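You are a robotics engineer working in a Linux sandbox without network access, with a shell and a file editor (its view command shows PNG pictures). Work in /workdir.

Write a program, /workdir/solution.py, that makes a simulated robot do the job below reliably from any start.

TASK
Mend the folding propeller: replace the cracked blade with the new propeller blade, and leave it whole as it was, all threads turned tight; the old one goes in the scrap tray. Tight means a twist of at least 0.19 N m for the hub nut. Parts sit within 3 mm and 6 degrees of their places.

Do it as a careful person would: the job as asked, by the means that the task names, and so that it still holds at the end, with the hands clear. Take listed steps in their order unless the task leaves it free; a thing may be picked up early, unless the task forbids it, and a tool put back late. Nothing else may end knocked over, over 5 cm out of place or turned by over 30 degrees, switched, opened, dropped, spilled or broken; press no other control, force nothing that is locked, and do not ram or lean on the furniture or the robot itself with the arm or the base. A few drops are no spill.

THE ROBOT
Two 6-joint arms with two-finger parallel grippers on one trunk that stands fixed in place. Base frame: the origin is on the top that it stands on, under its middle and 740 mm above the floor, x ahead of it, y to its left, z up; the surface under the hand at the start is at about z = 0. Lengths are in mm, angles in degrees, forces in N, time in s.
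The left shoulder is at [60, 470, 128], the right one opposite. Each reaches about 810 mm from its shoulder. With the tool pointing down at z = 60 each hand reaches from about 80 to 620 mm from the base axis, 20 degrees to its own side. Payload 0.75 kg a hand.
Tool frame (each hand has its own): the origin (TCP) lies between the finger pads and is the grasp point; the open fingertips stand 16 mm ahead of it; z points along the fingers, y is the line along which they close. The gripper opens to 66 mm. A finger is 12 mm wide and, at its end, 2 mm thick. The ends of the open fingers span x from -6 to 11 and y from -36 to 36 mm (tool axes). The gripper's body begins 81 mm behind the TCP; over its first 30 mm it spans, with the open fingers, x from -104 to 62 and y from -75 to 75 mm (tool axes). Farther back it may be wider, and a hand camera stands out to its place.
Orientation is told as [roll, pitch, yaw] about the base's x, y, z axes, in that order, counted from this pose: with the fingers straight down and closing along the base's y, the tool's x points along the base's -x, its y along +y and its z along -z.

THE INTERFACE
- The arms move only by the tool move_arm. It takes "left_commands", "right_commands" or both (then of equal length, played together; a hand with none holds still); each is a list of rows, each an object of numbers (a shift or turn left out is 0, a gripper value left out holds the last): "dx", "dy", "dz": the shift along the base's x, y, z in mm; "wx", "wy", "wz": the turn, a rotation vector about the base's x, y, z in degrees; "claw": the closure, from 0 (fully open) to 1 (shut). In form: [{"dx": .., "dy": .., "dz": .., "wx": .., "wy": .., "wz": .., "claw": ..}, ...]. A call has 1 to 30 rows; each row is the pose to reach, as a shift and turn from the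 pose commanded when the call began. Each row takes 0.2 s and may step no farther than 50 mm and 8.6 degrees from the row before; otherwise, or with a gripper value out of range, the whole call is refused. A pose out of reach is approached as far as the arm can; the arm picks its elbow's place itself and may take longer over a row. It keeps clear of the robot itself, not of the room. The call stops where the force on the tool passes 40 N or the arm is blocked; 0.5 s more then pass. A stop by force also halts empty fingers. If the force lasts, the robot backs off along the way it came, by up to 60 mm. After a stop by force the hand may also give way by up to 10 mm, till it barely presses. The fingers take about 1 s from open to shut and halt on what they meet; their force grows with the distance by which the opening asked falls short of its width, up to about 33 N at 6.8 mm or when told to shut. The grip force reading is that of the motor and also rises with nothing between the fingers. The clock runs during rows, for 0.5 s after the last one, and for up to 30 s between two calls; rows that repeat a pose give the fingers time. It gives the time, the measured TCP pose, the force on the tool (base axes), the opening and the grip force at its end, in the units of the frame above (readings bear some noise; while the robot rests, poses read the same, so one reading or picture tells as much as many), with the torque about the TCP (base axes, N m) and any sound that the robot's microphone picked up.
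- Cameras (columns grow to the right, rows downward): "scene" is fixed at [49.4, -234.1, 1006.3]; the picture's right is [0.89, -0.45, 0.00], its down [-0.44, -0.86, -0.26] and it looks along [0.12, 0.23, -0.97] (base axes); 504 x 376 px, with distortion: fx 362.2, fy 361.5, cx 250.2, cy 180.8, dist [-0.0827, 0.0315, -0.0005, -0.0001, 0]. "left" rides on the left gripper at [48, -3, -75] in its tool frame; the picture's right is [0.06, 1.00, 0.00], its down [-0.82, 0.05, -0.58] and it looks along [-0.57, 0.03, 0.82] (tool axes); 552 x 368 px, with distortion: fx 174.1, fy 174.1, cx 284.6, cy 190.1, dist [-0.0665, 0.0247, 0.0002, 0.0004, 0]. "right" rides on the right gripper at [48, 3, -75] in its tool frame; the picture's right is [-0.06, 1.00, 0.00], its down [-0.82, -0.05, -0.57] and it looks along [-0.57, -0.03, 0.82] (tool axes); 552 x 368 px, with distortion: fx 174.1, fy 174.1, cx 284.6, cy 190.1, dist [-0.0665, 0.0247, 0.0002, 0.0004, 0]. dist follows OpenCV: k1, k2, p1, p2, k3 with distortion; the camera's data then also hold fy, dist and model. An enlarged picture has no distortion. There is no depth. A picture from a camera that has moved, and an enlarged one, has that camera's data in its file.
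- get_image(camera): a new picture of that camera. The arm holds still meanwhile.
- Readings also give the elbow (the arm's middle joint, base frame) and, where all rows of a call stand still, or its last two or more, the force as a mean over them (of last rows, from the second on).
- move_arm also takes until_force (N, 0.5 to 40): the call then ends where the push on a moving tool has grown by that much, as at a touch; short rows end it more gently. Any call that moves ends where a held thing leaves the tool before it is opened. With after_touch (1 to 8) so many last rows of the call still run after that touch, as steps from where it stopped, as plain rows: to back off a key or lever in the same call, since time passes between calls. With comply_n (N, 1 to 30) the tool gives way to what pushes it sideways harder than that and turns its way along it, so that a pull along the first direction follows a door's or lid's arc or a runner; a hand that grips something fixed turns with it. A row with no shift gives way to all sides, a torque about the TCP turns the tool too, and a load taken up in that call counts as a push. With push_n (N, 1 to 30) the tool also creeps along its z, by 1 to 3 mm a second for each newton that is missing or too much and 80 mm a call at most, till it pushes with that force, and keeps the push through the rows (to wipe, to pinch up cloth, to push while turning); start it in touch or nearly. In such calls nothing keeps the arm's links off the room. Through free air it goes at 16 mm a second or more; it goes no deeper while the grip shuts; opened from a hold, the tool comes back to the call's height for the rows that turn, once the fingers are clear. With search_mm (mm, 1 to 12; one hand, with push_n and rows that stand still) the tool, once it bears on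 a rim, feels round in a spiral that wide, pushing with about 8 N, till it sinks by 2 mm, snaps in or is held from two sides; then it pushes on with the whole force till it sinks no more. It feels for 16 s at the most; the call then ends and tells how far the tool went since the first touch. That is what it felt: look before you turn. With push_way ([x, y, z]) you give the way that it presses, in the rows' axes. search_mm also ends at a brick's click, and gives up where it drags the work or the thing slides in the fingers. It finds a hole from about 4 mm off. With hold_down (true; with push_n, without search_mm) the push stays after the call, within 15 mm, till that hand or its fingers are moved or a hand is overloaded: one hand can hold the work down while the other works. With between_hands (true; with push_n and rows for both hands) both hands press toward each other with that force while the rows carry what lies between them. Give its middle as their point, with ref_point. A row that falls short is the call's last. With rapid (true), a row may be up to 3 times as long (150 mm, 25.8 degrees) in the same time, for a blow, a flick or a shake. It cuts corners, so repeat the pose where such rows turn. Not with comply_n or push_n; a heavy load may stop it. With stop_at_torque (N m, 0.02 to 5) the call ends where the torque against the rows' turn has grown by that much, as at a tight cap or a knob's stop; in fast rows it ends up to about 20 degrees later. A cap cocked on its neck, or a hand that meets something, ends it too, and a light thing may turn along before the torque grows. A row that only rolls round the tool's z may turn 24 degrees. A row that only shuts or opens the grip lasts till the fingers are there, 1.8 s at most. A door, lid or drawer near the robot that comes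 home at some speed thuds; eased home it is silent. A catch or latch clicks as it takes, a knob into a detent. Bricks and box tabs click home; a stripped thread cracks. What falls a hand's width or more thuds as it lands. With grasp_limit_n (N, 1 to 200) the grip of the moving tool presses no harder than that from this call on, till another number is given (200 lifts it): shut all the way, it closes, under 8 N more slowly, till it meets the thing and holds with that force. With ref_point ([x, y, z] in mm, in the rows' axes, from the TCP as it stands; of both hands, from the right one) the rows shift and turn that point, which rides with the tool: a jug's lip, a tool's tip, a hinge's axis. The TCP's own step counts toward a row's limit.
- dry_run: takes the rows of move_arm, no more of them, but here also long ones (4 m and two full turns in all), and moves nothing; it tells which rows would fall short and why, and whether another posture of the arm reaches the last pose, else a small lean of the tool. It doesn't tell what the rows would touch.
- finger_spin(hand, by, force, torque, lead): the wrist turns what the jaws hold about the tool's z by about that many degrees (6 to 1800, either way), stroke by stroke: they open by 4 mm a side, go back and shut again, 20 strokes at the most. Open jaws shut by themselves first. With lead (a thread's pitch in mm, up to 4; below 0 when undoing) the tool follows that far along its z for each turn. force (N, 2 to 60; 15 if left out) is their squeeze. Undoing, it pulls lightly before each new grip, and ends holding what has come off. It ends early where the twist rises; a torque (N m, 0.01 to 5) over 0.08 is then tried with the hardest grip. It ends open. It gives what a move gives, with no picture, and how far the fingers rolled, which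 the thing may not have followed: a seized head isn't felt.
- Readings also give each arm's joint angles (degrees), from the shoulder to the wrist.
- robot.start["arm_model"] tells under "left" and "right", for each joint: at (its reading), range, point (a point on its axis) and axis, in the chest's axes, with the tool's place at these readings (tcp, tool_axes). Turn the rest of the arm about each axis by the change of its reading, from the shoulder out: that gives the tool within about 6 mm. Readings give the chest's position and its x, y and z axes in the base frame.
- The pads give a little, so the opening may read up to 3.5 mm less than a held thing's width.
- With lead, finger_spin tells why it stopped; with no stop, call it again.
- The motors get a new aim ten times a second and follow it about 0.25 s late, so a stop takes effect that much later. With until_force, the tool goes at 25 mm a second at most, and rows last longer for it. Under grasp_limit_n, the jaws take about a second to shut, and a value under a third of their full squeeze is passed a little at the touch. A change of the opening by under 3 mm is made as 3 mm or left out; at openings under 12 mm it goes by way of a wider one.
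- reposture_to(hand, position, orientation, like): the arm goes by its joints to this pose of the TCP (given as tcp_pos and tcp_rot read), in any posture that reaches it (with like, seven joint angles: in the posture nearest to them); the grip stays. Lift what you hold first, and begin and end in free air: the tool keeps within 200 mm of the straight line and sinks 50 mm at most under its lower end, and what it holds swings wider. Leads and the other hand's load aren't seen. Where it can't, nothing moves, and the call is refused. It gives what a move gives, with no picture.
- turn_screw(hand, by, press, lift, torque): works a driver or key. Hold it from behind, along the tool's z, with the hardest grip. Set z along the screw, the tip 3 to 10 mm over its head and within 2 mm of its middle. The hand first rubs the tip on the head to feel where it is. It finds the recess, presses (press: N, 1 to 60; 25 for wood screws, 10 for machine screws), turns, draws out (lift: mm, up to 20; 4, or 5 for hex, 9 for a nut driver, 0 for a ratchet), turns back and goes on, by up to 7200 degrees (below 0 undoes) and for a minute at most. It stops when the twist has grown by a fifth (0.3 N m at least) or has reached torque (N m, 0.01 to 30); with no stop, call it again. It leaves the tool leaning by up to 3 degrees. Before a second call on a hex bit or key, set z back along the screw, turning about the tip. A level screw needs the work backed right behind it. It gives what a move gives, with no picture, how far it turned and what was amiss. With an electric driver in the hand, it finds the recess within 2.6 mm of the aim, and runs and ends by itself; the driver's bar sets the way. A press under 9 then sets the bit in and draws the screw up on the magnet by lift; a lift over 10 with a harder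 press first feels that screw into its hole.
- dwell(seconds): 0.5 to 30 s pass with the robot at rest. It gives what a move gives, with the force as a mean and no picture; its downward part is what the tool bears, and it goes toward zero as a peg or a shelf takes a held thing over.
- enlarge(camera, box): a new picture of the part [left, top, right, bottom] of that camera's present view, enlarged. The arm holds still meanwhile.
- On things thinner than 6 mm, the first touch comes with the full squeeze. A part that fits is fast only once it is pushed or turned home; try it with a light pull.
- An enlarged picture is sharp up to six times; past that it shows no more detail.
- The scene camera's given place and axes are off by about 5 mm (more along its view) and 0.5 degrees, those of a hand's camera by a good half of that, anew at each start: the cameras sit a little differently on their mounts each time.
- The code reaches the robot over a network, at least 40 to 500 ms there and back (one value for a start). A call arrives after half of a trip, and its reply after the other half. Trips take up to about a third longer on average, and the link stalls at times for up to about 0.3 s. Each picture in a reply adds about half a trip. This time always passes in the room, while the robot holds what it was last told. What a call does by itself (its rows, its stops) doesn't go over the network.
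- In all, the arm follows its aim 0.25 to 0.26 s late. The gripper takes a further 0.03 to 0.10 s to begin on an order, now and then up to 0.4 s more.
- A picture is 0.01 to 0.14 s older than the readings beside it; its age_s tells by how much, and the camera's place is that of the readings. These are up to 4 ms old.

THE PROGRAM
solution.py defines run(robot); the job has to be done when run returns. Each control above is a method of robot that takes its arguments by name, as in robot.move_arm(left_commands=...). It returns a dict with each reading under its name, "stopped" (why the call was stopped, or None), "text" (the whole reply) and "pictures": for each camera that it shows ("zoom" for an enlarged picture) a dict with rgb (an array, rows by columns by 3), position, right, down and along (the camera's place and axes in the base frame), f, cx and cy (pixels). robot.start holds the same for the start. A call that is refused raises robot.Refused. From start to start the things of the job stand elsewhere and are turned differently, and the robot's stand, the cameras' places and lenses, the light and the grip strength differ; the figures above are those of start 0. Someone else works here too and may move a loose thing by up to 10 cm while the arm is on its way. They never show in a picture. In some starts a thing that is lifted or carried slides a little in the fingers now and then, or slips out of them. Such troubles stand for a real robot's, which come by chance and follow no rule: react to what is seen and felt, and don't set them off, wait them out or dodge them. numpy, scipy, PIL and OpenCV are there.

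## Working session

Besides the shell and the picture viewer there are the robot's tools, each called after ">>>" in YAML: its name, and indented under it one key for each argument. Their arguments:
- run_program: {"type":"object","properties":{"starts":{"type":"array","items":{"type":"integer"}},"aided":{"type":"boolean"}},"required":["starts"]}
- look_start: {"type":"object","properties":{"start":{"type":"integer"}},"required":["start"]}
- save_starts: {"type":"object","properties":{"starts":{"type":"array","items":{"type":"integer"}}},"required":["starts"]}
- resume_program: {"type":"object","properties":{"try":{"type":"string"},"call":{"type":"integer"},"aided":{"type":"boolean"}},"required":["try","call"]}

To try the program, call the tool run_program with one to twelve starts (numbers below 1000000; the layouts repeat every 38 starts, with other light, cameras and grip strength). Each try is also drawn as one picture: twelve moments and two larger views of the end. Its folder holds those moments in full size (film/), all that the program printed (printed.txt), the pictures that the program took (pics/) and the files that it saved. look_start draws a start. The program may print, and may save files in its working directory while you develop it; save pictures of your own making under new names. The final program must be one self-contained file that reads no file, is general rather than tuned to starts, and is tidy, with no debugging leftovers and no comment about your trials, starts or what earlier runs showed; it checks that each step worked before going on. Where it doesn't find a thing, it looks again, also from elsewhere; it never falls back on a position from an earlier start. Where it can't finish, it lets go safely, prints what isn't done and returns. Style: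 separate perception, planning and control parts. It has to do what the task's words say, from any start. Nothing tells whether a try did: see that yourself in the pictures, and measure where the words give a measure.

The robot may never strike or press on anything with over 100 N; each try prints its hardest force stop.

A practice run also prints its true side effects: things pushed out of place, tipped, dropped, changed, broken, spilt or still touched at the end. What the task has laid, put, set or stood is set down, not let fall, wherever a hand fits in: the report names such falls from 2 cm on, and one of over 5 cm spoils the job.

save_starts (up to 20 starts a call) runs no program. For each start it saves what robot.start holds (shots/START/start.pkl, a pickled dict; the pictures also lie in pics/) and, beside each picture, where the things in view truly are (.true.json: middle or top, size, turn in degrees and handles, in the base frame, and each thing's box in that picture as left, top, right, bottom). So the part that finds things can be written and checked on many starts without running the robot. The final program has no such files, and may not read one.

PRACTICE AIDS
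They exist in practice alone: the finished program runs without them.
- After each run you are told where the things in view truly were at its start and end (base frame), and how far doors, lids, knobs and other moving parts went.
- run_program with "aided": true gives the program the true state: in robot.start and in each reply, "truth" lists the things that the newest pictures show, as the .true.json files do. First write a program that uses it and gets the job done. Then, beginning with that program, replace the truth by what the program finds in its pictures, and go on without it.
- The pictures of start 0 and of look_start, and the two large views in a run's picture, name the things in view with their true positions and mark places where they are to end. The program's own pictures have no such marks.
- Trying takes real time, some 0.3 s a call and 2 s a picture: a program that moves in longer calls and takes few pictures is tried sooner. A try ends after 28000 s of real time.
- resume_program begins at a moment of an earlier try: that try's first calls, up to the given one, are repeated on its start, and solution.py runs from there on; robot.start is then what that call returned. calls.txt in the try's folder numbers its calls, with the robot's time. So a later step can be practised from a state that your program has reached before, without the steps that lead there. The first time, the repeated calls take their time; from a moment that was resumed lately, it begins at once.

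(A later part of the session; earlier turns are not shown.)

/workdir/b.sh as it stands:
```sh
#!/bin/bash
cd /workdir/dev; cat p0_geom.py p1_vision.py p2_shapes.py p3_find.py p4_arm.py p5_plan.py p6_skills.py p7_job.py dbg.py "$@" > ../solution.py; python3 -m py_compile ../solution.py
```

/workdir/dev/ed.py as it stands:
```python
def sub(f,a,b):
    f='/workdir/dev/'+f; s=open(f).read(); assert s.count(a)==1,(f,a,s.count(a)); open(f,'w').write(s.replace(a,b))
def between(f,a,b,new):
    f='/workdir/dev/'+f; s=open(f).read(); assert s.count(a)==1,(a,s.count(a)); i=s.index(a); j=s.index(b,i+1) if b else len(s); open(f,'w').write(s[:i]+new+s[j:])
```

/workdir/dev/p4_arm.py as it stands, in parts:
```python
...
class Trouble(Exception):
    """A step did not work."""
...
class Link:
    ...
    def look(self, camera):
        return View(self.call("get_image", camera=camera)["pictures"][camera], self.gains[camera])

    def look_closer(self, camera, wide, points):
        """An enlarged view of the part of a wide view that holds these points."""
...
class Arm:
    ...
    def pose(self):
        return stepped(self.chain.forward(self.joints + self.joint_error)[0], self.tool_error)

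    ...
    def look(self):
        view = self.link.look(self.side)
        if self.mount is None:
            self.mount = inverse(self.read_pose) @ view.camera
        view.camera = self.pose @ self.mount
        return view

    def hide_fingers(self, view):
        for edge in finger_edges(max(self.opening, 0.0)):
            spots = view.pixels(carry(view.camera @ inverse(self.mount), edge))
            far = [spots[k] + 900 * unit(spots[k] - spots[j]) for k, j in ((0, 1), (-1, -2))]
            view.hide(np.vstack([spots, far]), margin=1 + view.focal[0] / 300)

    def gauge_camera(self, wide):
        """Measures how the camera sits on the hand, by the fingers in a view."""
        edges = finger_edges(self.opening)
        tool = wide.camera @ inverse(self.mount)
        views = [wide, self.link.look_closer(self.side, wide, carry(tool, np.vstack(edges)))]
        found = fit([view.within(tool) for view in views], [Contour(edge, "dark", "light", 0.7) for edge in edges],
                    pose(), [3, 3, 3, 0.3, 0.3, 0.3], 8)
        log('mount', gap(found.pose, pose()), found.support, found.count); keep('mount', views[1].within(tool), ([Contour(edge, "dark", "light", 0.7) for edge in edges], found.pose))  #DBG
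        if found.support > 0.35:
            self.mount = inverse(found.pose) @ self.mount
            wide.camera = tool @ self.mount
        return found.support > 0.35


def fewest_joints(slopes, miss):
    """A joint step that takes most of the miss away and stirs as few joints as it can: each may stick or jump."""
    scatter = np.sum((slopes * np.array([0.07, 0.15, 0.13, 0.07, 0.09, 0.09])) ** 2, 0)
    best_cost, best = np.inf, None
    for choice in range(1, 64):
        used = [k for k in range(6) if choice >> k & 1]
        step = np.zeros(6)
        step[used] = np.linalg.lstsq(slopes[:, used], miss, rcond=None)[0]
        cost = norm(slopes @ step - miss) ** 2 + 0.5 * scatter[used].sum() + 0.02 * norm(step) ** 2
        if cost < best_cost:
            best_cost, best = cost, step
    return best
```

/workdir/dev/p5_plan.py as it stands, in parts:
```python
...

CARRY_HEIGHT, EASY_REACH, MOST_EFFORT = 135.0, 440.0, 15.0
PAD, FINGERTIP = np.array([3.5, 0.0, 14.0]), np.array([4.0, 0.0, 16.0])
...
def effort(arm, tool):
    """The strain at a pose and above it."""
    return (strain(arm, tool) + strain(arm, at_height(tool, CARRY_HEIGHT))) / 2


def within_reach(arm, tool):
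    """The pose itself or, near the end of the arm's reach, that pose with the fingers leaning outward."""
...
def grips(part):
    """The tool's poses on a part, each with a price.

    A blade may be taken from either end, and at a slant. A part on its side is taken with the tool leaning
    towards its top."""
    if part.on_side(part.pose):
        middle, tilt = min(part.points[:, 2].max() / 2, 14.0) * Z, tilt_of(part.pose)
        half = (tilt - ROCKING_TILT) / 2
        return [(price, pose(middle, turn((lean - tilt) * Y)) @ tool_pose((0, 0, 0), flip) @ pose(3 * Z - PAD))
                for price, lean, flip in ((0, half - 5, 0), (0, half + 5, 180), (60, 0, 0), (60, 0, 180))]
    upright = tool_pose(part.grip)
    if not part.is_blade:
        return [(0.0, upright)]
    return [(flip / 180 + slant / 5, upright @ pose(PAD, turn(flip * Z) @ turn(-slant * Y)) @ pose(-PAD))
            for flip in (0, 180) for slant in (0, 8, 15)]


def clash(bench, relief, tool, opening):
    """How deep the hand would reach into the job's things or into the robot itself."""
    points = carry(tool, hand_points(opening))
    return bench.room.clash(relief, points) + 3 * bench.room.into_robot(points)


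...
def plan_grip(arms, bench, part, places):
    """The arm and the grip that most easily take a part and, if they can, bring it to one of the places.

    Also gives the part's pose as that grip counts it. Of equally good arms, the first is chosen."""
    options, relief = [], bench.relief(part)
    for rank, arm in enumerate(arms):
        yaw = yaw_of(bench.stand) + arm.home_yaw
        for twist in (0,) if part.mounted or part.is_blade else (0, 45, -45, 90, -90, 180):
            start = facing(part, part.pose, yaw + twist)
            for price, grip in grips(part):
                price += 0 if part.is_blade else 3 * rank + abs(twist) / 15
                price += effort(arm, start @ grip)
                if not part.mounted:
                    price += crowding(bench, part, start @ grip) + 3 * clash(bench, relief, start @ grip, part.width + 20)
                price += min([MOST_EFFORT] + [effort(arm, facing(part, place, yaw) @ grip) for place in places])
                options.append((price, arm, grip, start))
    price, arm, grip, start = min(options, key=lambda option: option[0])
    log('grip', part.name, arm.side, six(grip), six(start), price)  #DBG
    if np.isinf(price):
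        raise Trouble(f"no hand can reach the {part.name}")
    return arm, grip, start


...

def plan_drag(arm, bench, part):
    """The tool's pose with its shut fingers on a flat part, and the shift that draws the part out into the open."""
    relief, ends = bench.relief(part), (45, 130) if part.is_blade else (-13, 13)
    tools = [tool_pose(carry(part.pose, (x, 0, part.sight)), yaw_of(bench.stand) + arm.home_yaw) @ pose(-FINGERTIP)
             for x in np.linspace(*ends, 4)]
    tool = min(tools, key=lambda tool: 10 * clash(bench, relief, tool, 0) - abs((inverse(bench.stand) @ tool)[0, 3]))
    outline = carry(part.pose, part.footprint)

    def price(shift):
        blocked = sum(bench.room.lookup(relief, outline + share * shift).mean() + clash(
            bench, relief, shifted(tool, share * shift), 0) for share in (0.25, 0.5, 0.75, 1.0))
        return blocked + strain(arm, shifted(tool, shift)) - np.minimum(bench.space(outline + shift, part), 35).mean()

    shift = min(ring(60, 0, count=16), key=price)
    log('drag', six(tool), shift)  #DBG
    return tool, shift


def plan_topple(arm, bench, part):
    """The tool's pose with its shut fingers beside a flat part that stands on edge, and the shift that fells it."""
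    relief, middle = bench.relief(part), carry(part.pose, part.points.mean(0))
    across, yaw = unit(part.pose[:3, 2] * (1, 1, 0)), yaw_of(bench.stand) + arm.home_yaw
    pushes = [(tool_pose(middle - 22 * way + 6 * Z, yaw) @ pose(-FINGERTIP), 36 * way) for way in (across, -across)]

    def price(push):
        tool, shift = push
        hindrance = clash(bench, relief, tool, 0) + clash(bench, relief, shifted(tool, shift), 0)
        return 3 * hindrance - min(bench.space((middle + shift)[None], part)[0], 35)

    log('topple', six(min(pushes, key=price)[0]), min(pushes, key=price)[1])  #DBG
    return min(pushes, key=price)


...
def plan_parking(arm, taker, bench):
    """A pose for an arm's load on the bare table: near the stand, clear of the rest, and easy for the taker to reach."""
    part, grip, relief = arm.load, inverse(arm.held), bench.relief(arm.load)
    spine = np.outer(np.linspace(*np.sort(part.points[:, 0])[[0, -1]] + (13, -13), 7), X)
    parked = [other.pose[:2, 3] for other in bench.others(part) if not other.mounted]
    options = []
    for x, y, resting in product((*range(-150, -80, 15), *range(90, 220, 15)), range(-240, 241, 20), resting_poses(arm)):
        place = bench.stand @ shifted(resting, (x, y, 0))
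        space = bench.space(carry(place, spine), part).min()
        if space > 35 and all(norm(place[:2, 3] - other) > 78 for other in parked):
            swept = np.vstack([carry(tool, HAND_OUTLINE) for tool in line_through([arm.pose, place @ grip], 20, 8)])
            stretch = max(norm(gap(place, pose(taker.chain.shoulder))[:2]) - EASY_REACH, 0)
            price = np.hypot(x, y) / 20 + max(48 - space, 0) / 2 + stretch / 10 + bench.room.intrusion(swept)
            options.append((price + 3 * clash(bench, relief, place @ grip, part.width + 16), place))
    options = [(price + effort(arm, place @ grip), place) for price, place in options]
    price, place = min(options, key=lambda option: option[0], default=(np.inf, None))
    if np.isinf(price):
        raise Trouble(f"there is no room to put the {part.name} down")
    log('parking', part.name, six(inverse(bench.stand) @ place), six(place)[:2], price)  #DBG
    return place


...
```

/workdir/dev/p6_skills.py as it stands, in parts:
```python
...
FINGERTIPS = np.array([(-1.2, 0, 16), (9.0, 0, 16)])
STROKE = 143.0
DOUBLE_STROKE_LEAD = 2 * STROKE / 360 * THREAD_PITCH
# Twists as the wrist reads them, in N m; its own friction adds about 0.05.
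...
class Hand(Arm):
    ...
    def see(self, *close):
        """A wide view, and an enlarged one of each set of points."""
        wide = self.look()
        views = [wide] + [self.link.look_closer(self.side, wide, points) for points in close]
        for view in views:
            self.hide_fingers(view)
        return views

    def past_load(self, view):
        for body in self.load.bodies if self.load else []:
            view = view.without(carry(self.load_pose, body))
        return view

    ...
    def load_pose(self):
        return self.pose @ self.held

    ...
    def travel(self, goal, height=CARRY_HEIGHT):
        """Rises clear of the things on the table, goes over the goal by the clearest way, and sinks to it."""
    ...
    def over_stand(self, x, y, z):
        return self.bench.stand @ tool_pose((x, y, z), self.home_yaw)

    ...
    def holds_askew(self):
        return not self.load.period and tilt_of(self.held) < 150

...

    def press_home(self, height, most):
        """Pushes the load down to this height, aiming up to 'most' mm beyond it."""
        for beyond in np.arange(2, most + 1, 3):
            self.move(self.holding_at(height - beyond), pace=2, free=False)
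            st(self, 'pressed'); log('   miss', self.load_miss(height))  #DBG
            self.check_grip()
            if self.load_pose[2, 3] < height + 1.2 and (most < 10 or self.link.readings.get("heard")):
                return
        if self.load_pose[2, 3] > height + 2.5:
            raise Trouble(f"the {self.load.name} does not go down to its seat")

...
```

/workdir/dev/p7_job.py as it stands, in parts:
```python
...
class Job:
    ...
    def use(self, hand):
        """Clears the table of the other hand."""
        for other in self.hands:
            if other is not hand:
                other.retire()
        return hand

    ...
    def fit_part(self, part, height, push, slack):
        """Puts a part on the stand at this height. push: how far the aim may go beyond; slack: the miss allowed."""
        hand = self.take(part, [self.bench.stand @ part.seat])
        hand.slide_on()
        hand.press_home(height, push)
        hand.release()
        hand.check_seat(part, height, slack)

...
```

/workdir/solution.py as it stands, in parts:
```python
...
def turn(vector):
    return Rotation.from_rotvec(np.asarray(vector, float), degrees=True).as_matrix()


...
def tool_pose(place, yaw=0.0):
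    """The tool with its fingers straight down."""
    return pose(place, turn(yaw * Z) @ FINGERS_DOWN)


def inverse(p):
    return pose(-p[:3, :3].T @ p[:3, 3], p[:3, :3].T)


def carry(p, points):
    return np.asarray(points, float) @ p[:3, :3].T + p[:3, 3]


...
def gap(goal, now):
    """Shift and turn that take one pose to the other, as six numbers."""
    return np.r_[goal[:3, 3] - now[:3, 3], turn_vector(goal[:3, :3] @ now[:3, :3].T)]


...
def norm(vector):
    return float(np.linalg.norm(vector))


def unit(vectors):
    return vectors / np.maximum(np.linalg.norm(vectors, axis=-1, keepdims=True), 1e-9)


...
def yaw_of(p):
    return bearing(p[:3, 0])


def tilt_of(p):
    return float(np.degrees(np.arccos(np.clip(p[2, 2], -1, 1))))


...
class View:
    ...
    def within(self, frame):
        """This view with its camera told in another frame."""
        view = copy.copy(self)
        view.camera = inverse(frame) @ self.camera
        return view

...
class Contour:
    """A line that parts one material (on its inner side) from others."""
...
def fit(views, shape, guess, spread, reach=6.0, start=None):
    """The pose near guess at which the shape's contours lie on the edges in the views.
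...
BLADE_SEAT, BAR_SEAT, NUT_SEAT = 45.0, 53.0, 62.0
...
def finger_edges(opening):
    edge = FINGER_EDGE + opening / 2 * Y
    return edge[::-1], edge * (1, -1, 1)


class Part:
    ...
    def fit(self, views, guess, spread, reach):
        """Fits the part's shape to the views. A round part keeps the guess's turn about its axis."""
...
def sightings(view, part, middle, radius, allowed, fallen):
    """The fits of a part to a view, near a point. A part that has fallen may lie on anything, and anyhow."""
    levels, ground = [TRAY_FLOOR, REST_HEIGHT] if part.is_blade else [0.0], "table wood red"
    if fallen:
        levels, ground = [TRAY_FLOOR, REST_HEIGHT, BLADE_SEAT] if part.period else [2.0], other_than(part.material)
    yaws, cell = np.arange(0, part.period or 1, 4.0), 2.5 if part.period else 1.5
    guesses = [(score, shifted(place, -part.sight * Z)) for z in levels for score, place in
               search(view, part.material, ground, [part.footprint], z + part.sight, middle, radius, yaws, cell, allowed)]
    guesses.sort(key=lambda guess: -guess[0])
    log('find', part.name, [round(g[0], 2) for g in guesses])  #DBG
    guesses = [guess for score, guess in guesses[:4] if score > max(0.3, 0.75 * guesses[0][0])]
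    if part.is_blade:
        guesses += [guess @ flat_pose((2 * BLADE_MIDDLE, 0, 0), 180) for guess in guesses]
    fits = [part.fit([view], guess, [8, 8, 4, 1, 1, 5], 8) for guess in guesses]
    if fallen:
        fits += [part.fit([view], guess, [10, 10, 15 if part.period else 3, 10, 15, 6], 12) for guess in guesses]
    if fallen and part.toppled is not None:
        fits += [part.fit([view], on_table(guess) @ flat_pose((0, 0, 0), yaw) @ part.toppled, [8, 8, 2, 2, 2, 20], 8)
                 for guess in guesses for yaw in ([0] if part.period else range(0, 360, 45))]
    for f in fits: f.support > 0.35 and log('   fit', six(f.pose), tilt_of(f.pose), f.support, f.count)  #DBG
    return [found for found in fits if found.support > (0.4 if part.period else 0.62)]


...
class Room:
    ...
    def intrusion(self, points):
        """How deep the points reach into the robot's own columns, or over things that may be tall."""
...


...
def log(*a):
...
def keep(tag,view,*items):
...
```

```bash
cd /workdir; cat dev/p7_job.py dev/dbg.py dev/ed.py; cat dev/drop.py
```

```text
# ============================================================================
# The job
# ============================================================================

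LOOKOUTS = [(200, 150, 230), (200, 380, 230)]


class Job:
    def __init__(self, robot):
        self.link, self.bench = Link(robot), Bench()
        self.hands = [Hand(self.link, side, self.bench) for side in ("left", "right")]
        self.fitter, self.nut_is_undone = None, False

    def use(self, hand):
        """Clears the table of the other hand."""
        for other in self.hands:
            if other is not hand:
                other.retire()
        return hand

    def nearest(self, place):
        return min(self.hands, key=lambda hand: norm(hand.chain.shoulder - place[:3, 3]) - 20 * hand.sign)

    def hunt(self, what, finder, hands=None):
        """Looks for a thing with the scene camera, and then with the hands from several places."""
        self.use(None)
        found = finder(self.link.look("scene"))
        for hand in hands or self.hands:
            for x, y, z in LOOKOUTS:
                if found is None:
                    self.use(hand).travel(tool_pose((x, y * hand.sign, z), hand.home_yaw))
                    found = finder(hand.past_load(hand.see()[0]))
        if found is None:
            raise Trouble(f"the {what} is not to be seen")
        return found

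    def survey(self):
        bench, seats = self.bench, BLADE_SEATS
        for hand in self.hands:
            hand.anchor()
            hand.open_to(FULL_OPENING)
        self.use(None)
        self.link.call("dwell", seconds=0.5)
        for hand in self.hands:
            hand.look()
        scene = self.link.look("scene")
        keep('scene', scene)  #DBG
        bench.stand = self.hunt("stand", lambda view: find_stand(view, *WORK_AREA, np.arange(-88, 90, 4.0)))
        bench.good.seat, bench.cracked.seat = seats
        self.fitter = self.nearest(bench.stand)
        for part, z in ((bench.bar, BAR_SEAT), (bench.nut, NUT_SEAT), (bench.spinner, NUT_SEAT)):
            part.seat = flat_pose((0, 0, z), self.fitter.home_yaw)
        for part in (bench.good, bench.cracked, bench.bar, bench.nut, bench.spinner):
            bench.mount(part)
        views, marks = [scene], np.zeros(2)
        for hand in sorted(self.hands, key=lambda hand: hand is self.fitter):
            self.use(hand).travel(hand.over_stand(0, 70 * hand.sign, 185))
            view = hand.look()
            hand.gauge_camera(view)
            hand.hide_fingers(view)
            guess = find_stand(view, bench.stand[:3, 3], 60, yaw_of(bench.stand) + np.arange(-10, 11, 2.0))
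            hand.take_bearing([view], bench.stand if guess is None else guess)
            hand.take_bearing([view])
            views.append(view)
            for k, seat in enumerate(seats):
                place = bench.stand @ seat
                close = self.link.look_closer(hand.side, view, carry(place, WING_BODY[4:].reshape(-1, 3)))
                hand.hide_fingers(close)
                mark = blemish(close, place)
                log('blemish', k, mark); keep(f'wing{k}', close, ([], place))  #DBG
                marks[k] += mark or 0.0
        bad = int(np.argmax(marks))
        bench.good.seat, bench.cracked.seat, bench.new.seat = seats[1 - bad], seats[bad], seats[bad]
        bench.mount(bench.good)
        bench.mount(bench.cracked)
        columns = [(np.zeros(3), 42.0, 3.0)] + [(hand.chain.shoulder, 55.0, 40.0) for hand in self.hands]
        bench.room = Room(views, bench.stand, columns)
        cv2.imwrite('room.png', np.hstack([bench.room.bare * 3, bench.room.depth * 3]).clip(0, 255).astype(np.uint8))  #DBG

    def holder(self, part):
        return next((hand for hand in self.hands if hand.load is part), None)

    def locate(self, part):
        """Finds a part whose place is in doubt: on its seat, near where it was, or anywhere on the table."""
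        bench = self.bench
        part.mounted = False
        if part.pose is not None:
            if norm(gap(part.pose, bench.stand @ part.seat)[:2]) < 25:
                part.lost = part.fallen = not self.use(self.fitter).look_on_stand(part)
                if part.mounted:
                    return
            try:
                return self.use(self.nearest(part.pose)).look_over(part)
            except Trouble as trouble:
                print(f"Looking further: {trouble}.")
        part.pose = self.hunt(part.name, lambda view: bench.find(view, part, *WORK_AREA))
        self.use(self.nearest(part.pose)).look_over(part)

    def pick_up(self, part, places):
        bench = self.bench
        if part.lost or part.pose is None:
            self.locate(part)
        if part.period and part.on_side(part.pose):
            hand = self.use(self.nearest(part.pose))
            return hand.drag(part, *plan_topple(hand, bench, part))
        hands = sorted(self.hands, key=lambda hand: hand is not self.fitter)
        hand, grip, part.pose = plan_grip(hands, bench, part, places)
        part.seat = facing(part, part.seat, hand.home_yaw)
        may_drag = part is bench.bar or (part.is_blade and part.fallen)
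        self.use(hand)
        if part is bench.nut and not self.nut_is_undone:
            hand.unscrew()
            hand.close_on(part)
            hand.lift_off()
            self.nut_is_undone = True
        elif part.mounted:
            hand.take_from_stand(part, grip)
        elif may_drag and clash(bench, bench.relief(part), part.pose @ grip, part.width + 20) > 3:
            hand.drag(part, *plan_drag(hand, bench, part))
        else:
            hand.take_from_table(part, grip)

    def take(self, part, places=()):
        """Gives a hand that holds a part and can bring it to one of the places.

        Where the hand that reaches the part cannot, it sets the part down for the other one."""
        for _ in range(8):
            hand = self.holder(part)
            if hand is None:
                self.pick_up(part, places)
            elif hand.holds_askew():
                self.use(hand).put_down(plan_parking(hand, hand, self.bench))
                part.lost = part.fallen = True
            elif not places or hand.can_bring([facing(part, place, hand.home_yaw) for place in places]):
                return self.use(hand)
            else:
                other = next(other for other in self.hands if other is not hand)
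                self.use(hand).put_down(plan_parking(hand, other, self.bench))
        raise Trouble(f"no hand has got the {part.name}")

    def set_aside(self, part):
        hand = self.take(part)
        hand.put_down(plan_parking(hand, self.fitter, self.bench))

    def find_tray(self):
        self.bench.tray = self.hunt("scrap tray", lambda view: find_tray(view, *WORK_AREA), self.hands[::-1])

    def scrap(self):
        bench, part = self.bench, self.bench.cracked
        if not self.holder(part):
            self.find_tray()
        hand = self.take(part, tray_places(bench.tray))
        for _ in range(4):
            was, bench.tray = bench.tray, self.use(hand).spot_tray()
            if bench.tray is None:
                self.find_tray()
            elif norm(gap(bench.tray, was)[:2]) < 40:
                break
        hand.put_down(min(tray_places(bench.tray), key=lambda place: norm(gap(place, hand.load_pose)[3:])))
        part.lost = True
        hand.open_to(FULL_OPENING)
        hand.travel(at_height(part.pose @ pose(-30 * X) @ inverse(hand.held), CARRY_HEIGHT + 30))
        view = hand.see()[0]
        tray, found = find_tray(view, bench.tray[:3, 3], 130), part.fit([view], part.pose, [5, 5, 3, 2, 2, 3], 10)
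        log('in tray', six(found.pose), gap(found.pose, part.pose), found.support, found.count); keep('intray', view, (part.shape, found.pose))  #DBG
        if tray is None or found.support < 0.4 or not in_tray(tray, found.pose):
            raise Trouble("the cracked blade is not seen in the tray")
        bench.tray, part.pose, part.lost = tray, found.pose, False

    def fit_part(self, part, height, push, slack):
        """Puts a part on the stand at this height. push: how far the aim may go beyond; slack: the miss allowed."""
        hand = self.take(part, [self.bench.stand @ part.seat])
        hand.slide_on()
        hand.press_home(height, push)
        hand.release()
        hand.check_seat(part, height, slack)

    def check_good_blade(self):
        """Puts the good blade back if it has been knocked off its seat."""
        good = self.bench.good
        if good.lost:
            self.locate(good)
        if not good.mounted:
            self.fit_part(good, BLADE_SEAT, 5, 5.0)

    def steps(self):
        bench = self.bench
        return [("look the propeller over", self.survey),
                ("take the spinner off", lambda: self.set_aside(bench.spinner)),
                ("take the hub nut off", lambda: self.set_aside(bench.nut)),
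                ("take the clamp bar off", lambda: self.set_aside(bench.bar)),
                ("put the cracked blade in the scrap tray", self.scrap),
                ("fit the new blade", lambda: self.fit_part(bench.new, BLADE_SEAT, 5, 5.0)),
                ("keep the good blade in its place", self.check_good_blade),
                ("fit the clamp bar", lambda: self.fit_part(bench.bar, BAR_SEAT, 8, 1.5)),
                ("start the hub nut", lambda: self.fit_part(bench.nut, THREAD_START, 5, 2.0)),
                ("turn the hub nut tight", lambda: self.use(self.fitter).screw_tight()),
                ("press the spinner on", lambda: self.fit_part(bench.spinner, NUT_SEAT, 20, 1.5))]

    def attempt(self, name, step):
        """Tries a step a few times. Tells whether it worked."""
        for _ in range(5):
            try:
                step()
                return True
            except Trouble as trouble:
                print(f"Could not {name}: {trouble}.")
                log('TROUBLE', trouble, _T[0]); truth('')  #DBG
                self.bench.good.lost = True
            for hand in self.hands:
                try:
                    hand.come_free()
                except Trouble as trouble:
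                    print(f"While backing away: {trouble}.")
        return False

    def let_go(self):
        for hand in self.hands:
            if hand.load:
                self.use(hand).put_down(plan_parking(hand, hand, self.bench))

    def run(self):
        steps = self.steps()
        log('=====', steps[0][0], _T[0])  #DBG
        while steps and self.attempt(*steps[0]):
            steps.pop(0)
            log('=====', steps[0][0] if steps else 'end', _T[0])  #DBG
        self.attempt("let go", self.let_go)
        self.attempt("clear the hands", lambda: self.use(None))
        print("Not done: " + "; ".join(name for name, _ in steps) + "." if steps else "The propeller is mended.")


def run(robot):
    robot = Rec(robot)  #DBG
    Job(robot).run()
import pickle, os, glob, json, time, traceback
np.set_printoptions(precision=2, suppress=True, linewidth=170)
_LOG=open('log.txt','w'); _N=[0]; _REC=[]; _L=[None]; _T=[0.0]
REPLAY=None
KEEP=True
def log(*a):
    _LOG.write(f"#{_N[0]} "+' '.join(f'{x:.2f}' if isinstance(x,(float,np.floating)) else str(x) for x in a)+'\n'); _LOG.flush()
def six(p):
    R=p[:3,:3]
    if R[2,2]<0: R=R@FINGERS_DOWN
    return np.r_[p[:3,3],Rotation.from_matrix(R).as_euler('xyz',degrees=True)]
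def _pack(r):
    r=dict(r); r['pictures']={k:{**v,'rgb':cv2.imencode('.png',np.asarray(v['rgb'],np.uint8))[1].tobytes()} for k,v in (r.get('pictures') or {}).items()}
    return r
def _unpack(r):
    r=dict(r); r['pictures']={k:{**v,'rgb':cv2.imdecode(np.frombuffer(v['rgb'],np.uint8),1)} for k,v in (r.get('pictures') or {}).items()}
    return r
class Rec:
    def __init__(self,robot):
        self.robot=robot; self.old=[]; self.Refused=robot.Refused
        self.start=robot.start
        if REPLAY:
            old=pickle.load(open(f'/workdir/runs/{REPLAY[0]}/rec.pkl','rb'))
            self.start=_unpack(old[0][2]); self.old=old[1:REPLAY[1]+1]
        _REC.append(('start',{},_pack(self.start))); _L[0]=self.start
    def __getattr__(self,name):
        def f(**kw):
            if self.old:
                n,k,r=self.old.pop(0); assert n==name,(n,name,_N[0])
                r=_unpack(r)
            else:
                try: r=getattr(self.robot,name)(**kw)
                except self.Refused as e:
                    log('REFUSED',name,e); raise
            _N[0]+=1; _L[0]=r; _REC.append((name,kw,_pack(r))); _T[0]=r.get('time',_T[0])
            if r.get('stopped'): log('STOPPED',name,r['stopped'][:110])
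            for l in r['text'].split('\n'):
                if l.startswith('heard'): log(l)
            return r
        return f
def st(a,tag=''):
    log(tag,a.side,six(a.pose),'F',a.reading('force'),'T',a.reading('torque'),'w',a.opening,'g',a.reading('grasp_force'),'t',_T[0])
def truth(*names):
    for t in _L[0].get('truth') or []:
        if 'centre' in t and any(n in t['name'] for n in names): log('   truth',t['name'],t['centre'],t['yaw'],t['tilt'])
def extra(r): log('   text:',' | '.join(l for l in r['text'].split('\n') if not l.startswith(('left','right','chest','time'))))
def keep(tag,view,*items):
    if not KEEP: return
    im=np.clip(view.image,0,255).astype(np.uint8)[:,:,::-1].copy()
    im[view.hidden>0]=im[view.hidden>0]*0.7+np.array([40,0,0])
    v=copy.copy(view); v.image=np.clip(v.image,0,255).astype(np.uint8)
    if KEEP==2 or KEEP is True: pickle.dump((v.__dict__,[p for s,p in items]),open(f'v{_N[0]:03d}_{tag}.pkl','wb'))
    for shape,place in items:
        for c in shape:
            pts=c.outline(carry(inverse(place),view.camera[:3,3]))[0]
            if len(pts):
                for u in view.pixels(carry(place,pts))[::2]:
                    if abs(u).max()<2000: cv2.circle(im,tuple(np.round(u*8).astype(int)),5,(255,0,255),-1,cv2.LINE_AA,3)
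    cv2.imwrite(f'v{_N[0]:03d}_{tag}.png',im)
def done(): pickle.dump(_REC,open('rec.pkl','wb'))

_run=run
def run(robot):
    try: _run(robot)
    except Exception:
        log(traceback.format_exc()); print(traceback.format_exc())
    finally: done()
def sub(f,a,b):
    f='/workdir/dev/'+f; s=open(f).read(); assert s.count(a)==1,(f,a,s.count(a)); open(f,'w').write(s.replace(a,b))
def between(f,a,b,new):
    f='/workdir/dev/'+f; s=open(f).read(); assert s.count(a)==1,(a,s.count(a)); i=s.index(a); j=s.index(b,i+1) if b else len(s); open(f,'w').write(s[:i]+new+s[j:])

# dev hook: lets a part go in mid air, to practise recovery.  (part, nth time held, 'lift'|'carry', fraction)
DROPS={
 20:[('spinner',1,'lift',1),('clamp bar',2,'carry',0.5)],
 21:[('spinner',1,'carry',0.5),('new blade',1,'carry',0.2)],
 22:[('hub nut',1,'lift',1),('spinner',2,'carry',0.5)],
 23:[('hub nut',1,'carry',0.5),('new blade',1,'carry',0.6)],
 24:[('clamp bar',1,'lift',1),('hub nut',2,'carry',0.5)],
 25:[('clamp bar',1,'carry',0.5),('new blade',1,'carry',0.9)],
 26:[('cracked blade',1,'lift',1),('clamp bar',2,'carry',0.85)],
 27:[('cracked blade',1,'carry',0.5),('hub nut',2,'carry',0.85)],
 29:[('cracked blade',1,'carry',0.2),('spinner',2,'carry',0.85)],
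 30:[('spinner',1,'carry',0.25),('hub nut',2,'carry',0.3)],
 31:[('hub nut',1,'carry',0.25),('clamp bar',2,'carry',0.3)],
 32:[('clamp bar',1,'carry',0.25),('spinner',2,'carry',0.3)],
}
_D=[]; _HELD={}; _MODE=[None]
def _which(robot):
    for k in DROPS:
        s=pickle.load(open(f'/workdir/shots/{k}/start.pkl','rb'))
        if norm(np.array(s['pictures']['scene']['position'])-robot.start['pictures']['scene']['position'])<1: return k
_close,_lift,_travel,_move=Hand.close_on,Hand.lift_off,Hand.travel,Arm.move
def close_on(s,part):
    _close(s,part); _HELD[part.name]=_HELD.get(part.name,0)+1
def _due(s,mode):
    for d in _D:
        if s.load and d[0]==s.load.name and _HELD.get(d[0])==d[1] and d[2]==mode: return d
def _drop(s,d):
    _D.remove(d); log('DROP',d,six(s.load_pose)); w=s.load.width
    s.open_to(w+7); s.shut(); s.anchor(); raise Trouble('the held thing left the tool')
def lift_off(s):
    _MODE[0]='lift'
    try: _lift(s)
    finally: _MODE[0]=None
def travel(s,*a,**k):
    _MODE[0]='carry'
    try: _travel(s,*a,**k)
    finally: _MODE[0]=None
def move(s,*goals,**k):
    d=_due(s,_MODE[0])
    if not d: return _move(s,*goals,**k)
    L=line_through([s.pose,*goals],5,6); n=max(1,int(d[3]*(len(L)-1)))
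    _move(s,*L[1:n+1][::-1][::4][::-1],**k); _drop(s,d)
Hand.close_on,Hand.lift_off,Hand.travel,Hand.move=close_on,lift_off,travel,move
_run2=run
def run(robot):
    k=_which(robot) if not REPLAY else int(REPLAY[0].split('start')[1]); _D.extend(DROPS.get(k,[])); log('drops',k,_D); _run2(robot)
```

```bash
cd /workdir; ls runs | tail -30; grep -n -A40 '===== fit the new blade' runs/032_start45/log.txt | cut -c1-210 | grep -v truth | head -5; grep -n -B22 'TROUBLE' runs/032_start45/log.txt | cut -c1-220 | head -60
```

```text
028_start27
028_start29
028_start30
029_start30
030_start20
030_start33
030_start34
030_start35
030_start36
030_start37
030_start48
030_start76
030_start88
030_start90
030_start95
030_start99
031_start20
032_start20
032_start35
032_start38
032_start39
032_start40
032_start42
032_start44
032_start45
032_start46
032_start47
032_start49
032_start50
033_start50
141:#190 ===== fit the new blade 312.00
142-#193 find new blade [0.76, 0.75, 0.75, 0.74, 0.49, 0.49]
143-#193    fit [106.71 261.25  27.31   0.77  -0.42  25.42] 0.88 0.89 221
144-#193    fit [ 237.68  322.73   24.36   -0.32   -0.26 -157.47] 0.41 0.81 199
145-#193    fit [118.14 288.95   7.58   1.04  -1.37  24.24] 1.72 0.86 212
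66-#98 lifted left [213.35  -5.25 110.35  -0.15  -0.26 -88.46] F [1.2, -4.1, -6.8] T [-0.38, -0.06, -0.05] w 24.70 g 33.40 t 178.30
67-#100    unsure [-0.21  0.12 -0.45 -0.15 -0.01  0.  ] 0.42 0.82
68-#100 load hub nut [ 0.92  0.1  17.95 -0.27  0.45  0.43] [-0.23  0.1  -0.43 -0.05 -0.02  0.  ] 0.42 109 [0.21 0.08 0.29 0.28 0.29 0.3 ]
69-#100    truth hub nut [216.0, 0.0, 100.0] -63.00 0
70-#100 bearing [-0.21  0.32  0.41  0.18  0.01  0.53] 0.86 779 [0.04 0.11 0.1  0.16 0.05 0.05]
71-#100 parking hub nut [ 90.   100.     0.     0.     0.   -90.43] [300.51  97.62] 7.04
72-#103 load hub nut [ 0.56  0.02 18.36  0.09  0.06  0.43] [-0.35 -0.08  0.42  0.37 -0.38  0.  ] 0.79 217 [0.25 0.07 0.26 0.28 0.41 0.16]
73-#103    truth hub nut [303.0, 101.0, 31.0] -64.00 0
74-#105 down left [300.07  97.19  17.87   0.27  -0.34 -89.38] F [1.1, 0.2, 12.6] T [0.46, 0.33, 0.01] w 24.70 g 32.60 t 189.00
75-#108 ===== take the clamp bar off 193.00
76-#108 grip clamp bar left [ 3.  0. 18.  0.  0.  0.] [212.13  -3.81  53.     0.     0.   -89.08] 15.00
77-#111 bearing [ 0.18 -0.09 -0.46  0.05  0.03  0.06] 0.84 677 [0.07 0.16 0.26 0.16 0.11 0.05]
78-#114 bearing [-0.14  0.62 -1.28 -0.16 -0.01 -0.2 ] 0.79 934 [0.03 0.09 0.08 0.12 0.04 0.04]
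79-#122 shut on clamp bar left [212.29  -6.4   70.54   0.14  -0.4  -89.2 ] F [-1.8, 3.7, 0.8] T [-0.3, -0.2, 0.01] w 23.30 g 32.80 t 209.10
80-#123 lifted left [212.62  -6.19 112.22   0.31  -0.5  -89.26] F [1.8, -5.2, -7.1] T [-0.36, 0.0, 0.01] w 23.30 g 32.50 t 212.80
81-#125 load clamp bar [ 3.83 -0.01 19.46  0.27  1.34  0.06] [ 1.12 -0.01  1.94  0.13  0.94  0.17] 0.69 222 [0.04 0.07 0.12 0.51 0.27 0.05]
82-#125    truth clamp bar [216.0, 1.0, 100.0] -90.00 0
83-#125 bearing [-0.05 -0.68  1.7   0.3  -0.01  0.15] 0.78 360 [0.04 0.14 0.16 0.17 0.11 0.05]
84-#125 parking clamp bar [-90.   140.     0.     0.     0.   -90.06] [119.89 134.72] 8.32
85-#128 load clamp bar [ 3.7  -0.02 21.66  0.3  -0.07 -0.02] [-0.13 -0.01  2.21  0.03 -1.41 -0.08] 0.77 252 [0.04 0.07 0.1  0.53 0.2  0.05]
86-#128    truth clamp bar [124.0, 141.0, 29.0] -89.00 1
87-#129 STOPPED move_arm stopped in row 4 (left hand): the held thing left the tool; the commanded pose is now the measured one
88:#130 TROUBLE the left arm did not get there: stopped in row 4 (left hand): the held thing left the tool; the commanded pose is now the measured one 222.50
--
196-#232 bearing [-0.26  0.05  0.19 -0.07  0.07  0.05] 0.99 550 [0.03 0.11 0.06 0.17 0.06 0.05]
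197-#232 line up [ 1.83 -1.65  2.31 -0.76 -0.71  0.26]
198-#240    unsure [ 0.01  0.07  0.03 -0.15  0.31  0.06] 0.56 0.98
199-#240 load new blade [18.95 -0.22 20.16 -1.07 -0.81 -1.  ] [-0.    0.06  0.01 -0.04  0.03 -0.02] 0.55 161 [0.06 0.03 0.19 0.26 0.28 0.18]
200-#240 bearing [ 0.13  0.14 -0.42  0.16 -0.01 -0.03] 0.99 557 [0.03 0.11 0.07 0.17 0.06 0.05]
201-#240 line up [ 0.52 -0.93  0.4  -0.57 -0.23  0.07]
202-#248    unsure [-0.1   0.01  0.09 -0.01 -0.4  -0.08] 0.54 1.09
203-#248 load new blade [18.88 -0.21 20.26 -1.06 -0.82 -0.99] [-0.07  0.01  0.1   0.01 -0.02  0.01] 0.54 159 [0.07 0.03 0.2  0.26 0.28 0.2 ]
204-#248 bearing [-0.22  0.   -0.16 -0.02  0.    0.02] 0.98 551 [0.03 0.11 0.07 0.17 0.06 0.05]
205-#248 line up [ 1.09  0.43  1.57 -0.03 -0.32 -0.06]
206-#256    unsure [-0.15 -0.01  0.05 -0.03 -1.08 -0.37] 0.59 1.01
207-#256 load new blade [18.79 -0.22 20.34 -1.09 -0.85 -1.05] [-0.08 -0.01  0.09 -0.03 -0.02 -0.06] 0.59 173 [0.07 0.03 0.2  0.26 0.27 0.15]
208-#256 bearing [ 0.37 -0.05  0.88 -0.01 -0.14  0.01] 0.98 557 [0.03 0.11 0.07 0.17 0.06 0.04]
209-#256 line up [-1.47  0.86 -2.01  0.06  0.45 -0.32]
210-#259 load new blade [18.24 -0.32 18.54 -1.06 -8.26 -1.08] [-0.56 -0.1  -1.8  -0.11 -7.41 -0.04] 0.54 158 [0.09 0.09 0.3  0.74 0.85 0.96]
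211-#259 bearing [ 0.08 -0.05 -0.5  -0.08  0.1  -0.06] 0.96 525 [0.03 0.1  0.05 0.15 0.07 0.05]
212-#259 slid left [213.01 -48.68  64.16  -1.18   1.15 -90.22] F [2.8, -11.3, 5.2] T [0.18, 0.17, 0.01] w 16.30 g 33.10 t 403.10
213-#259    miss [ 0.17  0.27 14.    7.08  0.02 -0.1 ]
214-#260 pressed left [213.07 -50.54  63.74  -1.08   8.3  -90.3 ] F [-5.1, 24.5, 7.6] T [-0.31, 0.12, -0.09] w 16.40 g 32.40 t 406.60
215-#260    miss [ 0.04  0.01 -3.03 -0.06  0.15 -0.01]
216-#261 pressed left [213.07 -50.75  63.71  -0.96   7.9  -90.37] F [3.0, -11.7, 25.1] T [0.66, 0.13, 0.03] w 16.40 g 32.60 t 408.60
217-#261    miss [-0.03  0.33 -2.85  0.33  0.27  0.08]
218:#261 TROUBLE the new blade does not go down to its seat 408.60
```

```bash
cd /workdir; mkdir -p old/dev_ctx7 && cp dev/*.py old/dev_ctx7/; cd dev; cat > /tmp/e1.py <<'EOF'
import sys; sys.path.insert(0,'/workdir/dev')
from ed import *
# 1. camera gauge
between('p4_arm.py','    def gauge_camera(self, wide):','\n\ndef fewest_joints','''    def fit_fingers(self):
        """Where the fingers seem to be in the hand's own view, which tells how the camera sits on the hand."""
        wide, edges = self.look(), finger_edges(self.opening)
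        views = [wide, self.link.look_closer(self.side, wide, carry(self.pose, np.vstack(edges)))]
        shape = [Contour(edge, "dark", "light", 0.7) for edge in edges]
        found = fit([view.within(self.pose) for view in views], shape, pose(), [3, 3, 3, 0.3, 0.3, 0.3], 8)
        log('mount', gap(found.pose, pose()), found.support, found.count); keep('mount', views[1].within(self.pose), (shape, found.pose))  #DBG
        return found
''')
sub('p6_skills.py','''    def past_load(self, view):''','''    def gauge_camera(self):
        """Measures how the camera sits on the hand, from a spot where nothing dark lies behind the fingers."""
        fits = []
        for x, y in GAUGE_SPOTS:
            self.travel(within_reach(self, self.over_stand(x, y * self.sign, SURVEY_HEIGHT)))
            fits.append(self.fit_fingers())
            if fits[-1].support > 0.85:
                break
        found = max(fits, key=lambda found: found.support)
        if found.support < 0.5:
            raise Trouble(f"the {self.side} hand does not see its fingers")
        self.mount = inverse(found.pose) @ self.mount

    def past_load(self, view):''')
sub('p6_skills.py','''STROKE = 143.0
''','''GAUGE_SPOTS, SURVEY_HEIGHT = [(0, 70), (50, 70), (0, 150), (50, 190)], 185.0
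STROKE = 143.0
''')
sub('p7_job.py','''            self.use(hand).travel(hand.over_stand(0, 70 * hand.sign, 185))
            view = hand.look()
            hand.gauge_camera(view)
            hand.hide_fingers(view)
''','''            self.use(hand).gauge_camera()
            hand.travel(hand.over_stand(0, 70 * hand.sign, SURVEY_HEIGHT))
            view = hand.see()[0]
''')
# 2. near the mast
sub('p5_plan.py','''    A blade may be taken from either end, and at a slant. A part on its side is taken with the tool leaning
    towards its top."""''','''    A blade may be taken from either end. Blades, and round parts on the table, may be taken at a slant. A part
    on its side is taken with the tool leaning towards its top."""''')
sub('p5_plan.py','''    upright = tool_pose(part.grip)
    if not part.is_blade:
        return [(0.0, upright)]
    return [(flip / 180 + slant / 5, upright @ pose(PAD, turn(flip * Z) @ turn(-slant * Y)) @ pose(-PAD))
            for flip in (0, 180) for slant in (0, 8, 15)]
''','''    if part.is_blade:
        ways = [(flip / 180 + slant / 5, flip, slant) for flip in (0, 180) for slant in (0, 8, 15)]
    else:
        ways = [(0, 0, 0)] if part.mounted or part.period else [(0, 0, 0), (20, 0, 24), (20, 0, -24)]
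    return [(price, tool_pose(part.grip) @ pose(PAD, turn(flip * Z) @ turn(-slant * Y)) @ pose(-PAD))
            for price, flip, slant in ways]
''')
sub('p5_plan.py','''(0, 45, -45, 90, -90, 180):''','''range(-135, 181, 45):''')
sub('p6_skills.py','tilt_of(self.held) < 150','tilt_of(self.held) < 165')
sub('p5_plan.py','''            price = np.hypot(x, y) / 20 + max(48 - space, 0) / 2 + stretch / 10 + bench.room.intrusion(swept)
''','''            cramp = max(48 - space, 0) / 2 + max(MAST_BERTH - norm(place[:2, 3]), 0) / 5
            price = np.hypot(x, y) / 20 + cramp + stretch / 10 + bench.room.intrusion(swept)
''')
sub('p5_plan.py','CARRY_HEIGHT, EASY_REACH, MOST_EFFORT = 135.0, 440.0, 15.0','CARRY_HEIGHT, EASY_REACH, MAST_BERTH, MOST_EFFORT = 135.0, 440.0, 190.0, 15.0')
between('p5_plan.py','def plan_drag(arm, bench, part):','    outline = carry(part.pose, part.footprint)','''def poking(arm, bench, relief, point):
    """The price and the pose of the tool with the tips of its shut fingers at this point."""
    yaw = yaw_of(bench.stand) + arm.home_yaw
    tools = [(abs(twist) / 45, tool_pose(point, yaw + twist) @ pose(-FINGERTIP)) for twist in range(-135, 181, 45)]
    options = [(price + 3 * clash(bench, relief, tool, 0) + effort(arm, tool), tool) for price, tool in tools]
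    return min(options, key=lambda option: option[0])


def plan_drag(arm, bench, part):
    """The tool's pose with its shut fingers on a flat part, and the shift that draws the part out into the open."""
    relief, ends = bench.relief(part), (45, 130) if part.is_blade else (-13, 13)
    pokes = [poking(arm, bench, relief, carry(part.pose, (x, 0, part.sight))) for x in np.linspace(*ends, 4)]
    tool = min(pokes, key=lambda poke: 3 * poke[0] - abs((inverse(bench.stand) @ poke[1])[0, 3]))[1]
''')
sub('p5_plan.py','''    across, yaw = unit(part.pose[:3, 2] * (1, 1, 0)), yaw_of(bench.stand) + arm.home_yaw
    pushes = [(tool_pose(middle - 22 * way + 6 * Z, yaw) @ pose(-FINGERTIP), 36 * way) for way in (across, -across)]
''','''    across = unit(part.pose[:3, 2] * (1, 1, 0))
    pushes = [(poking(arm, bench, relief, middle - 22 * way + 6 * Z)[1], 36 * way) for way in (across, -across)]
''')
# 3. seats
sub('p6_skills.py','''    def press_home(self, height, most):
        """Pushes the load down to this height, aiming up to 'most' mm beyond it."""''','''    def press_home(self, height, most, slack):
        """Pushes the load down to this height, within the slack, aiming up to 'most' mm beyond it."""''')
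sub('p6_skills.py','if self.load_pose[2, 3] > height + 2.5:','if self.load_pose[2, 3] > height + slack + 1:')
sub('p7_job.py','hand.press_home(height, push)','hand.press_home(height, push, slack)')
sub('p7_job.py','self.fit_part(good, BLADE_SEAT, 5, 5.0)','self.fit_part(good, BLADE_SEAT, 5, 7.0)')
sub('p7_job.py','self.fit_part(bench.new, BLADE_SEAT, 5, 5.0)','self.fit_part(bench.new, BLADE_SEAT, 5, 7.0)')
EOF
python3 /tmp/e1.py; cd ..; ./b.sh; sed -n '/^def poking/,/^def resting/p' solution.py
```

```text
def poking(arm, bench, relief, point):
    """The price and the pose of the tool with the tips of its shut fingers at this point."""
    yaw = yaw_of(bench.stand) + arm.home_yaw
    tools = [(abs(twist) / 45, tool_pose(point, yaw + twist) @ pose(-FINGERTIP)) for twist in range(-135, 181, 45)]
    options = [(price + 3 * clash(bench, relief, tool, 0) + effort(arm, tool), tool) for price, tool in tools]
    return min(options, key=lambda option: option[0])


def plan_drag(arm, bench, part):
    """The tool's pose with its shut fingers on a flat part, and the shift that draws the part out into the open."""
    relief, ends = bench.relief(part), (45, 130) if part.is_blade else (-13, 13)
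    pokes = [poking(arm, bench, relief, carry(part.pose, (x, 0, part.sight))) for x in np.linspace(*ends, 4)]
    tool = min(pokes, key=lambda poke: 3 * poke[0] - abs((inverse(bench.stand) @ poke[1])[0, 3]))[1]
    outline = carry(part.pose, part.footprint)

    def price(shift):
        blocked = sum(bench.room.lookup(relief, outline + share * shift).mean() + clash(
            bench, relief, shifted(tool, share * shift), 0) for share in (0.25, 0.5, 0.75, 1.0))
        return blocked + strain(arm, shifted(tool, shift)) - np.minimum(bench.space(outline + shift, part), 35).mean()

    shift = min(ring(60, 0, count=16), key=price)
    log('drag', six(tool), shift)  #DBG
    return tool, shift


def plan_topple(arm, bench, part):
    """The tool's pose with its shut fingers beside a flat part that stands on edge, and the shift that fells it."""
    relief, middle = bench.relief(part), carry(part.pose, part.points.mean(0))
    across = unit(part.pose[:3, 2] * (1, 1, 0))
    pushes = [(poking(arm, bench, relief, middle - 22 * way + 6 * Z)[1], 36 * way) for way in (across, -across)]

    def price(push):
        tool, shift = push
        hindrance = clash(bench, relief, tool, 0) + clash(bench, relief, shifted(tool, shift), 0)
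        return 3 * hindrance - min(bench.space((middle + shift)[None], part)[0], 35)

    log('topple', six(min(pushes, key=price)[0]), min(pushes, key=price)[1])  #DBG
    return min(pushes, key=price)


def resting_poses(arm):
```

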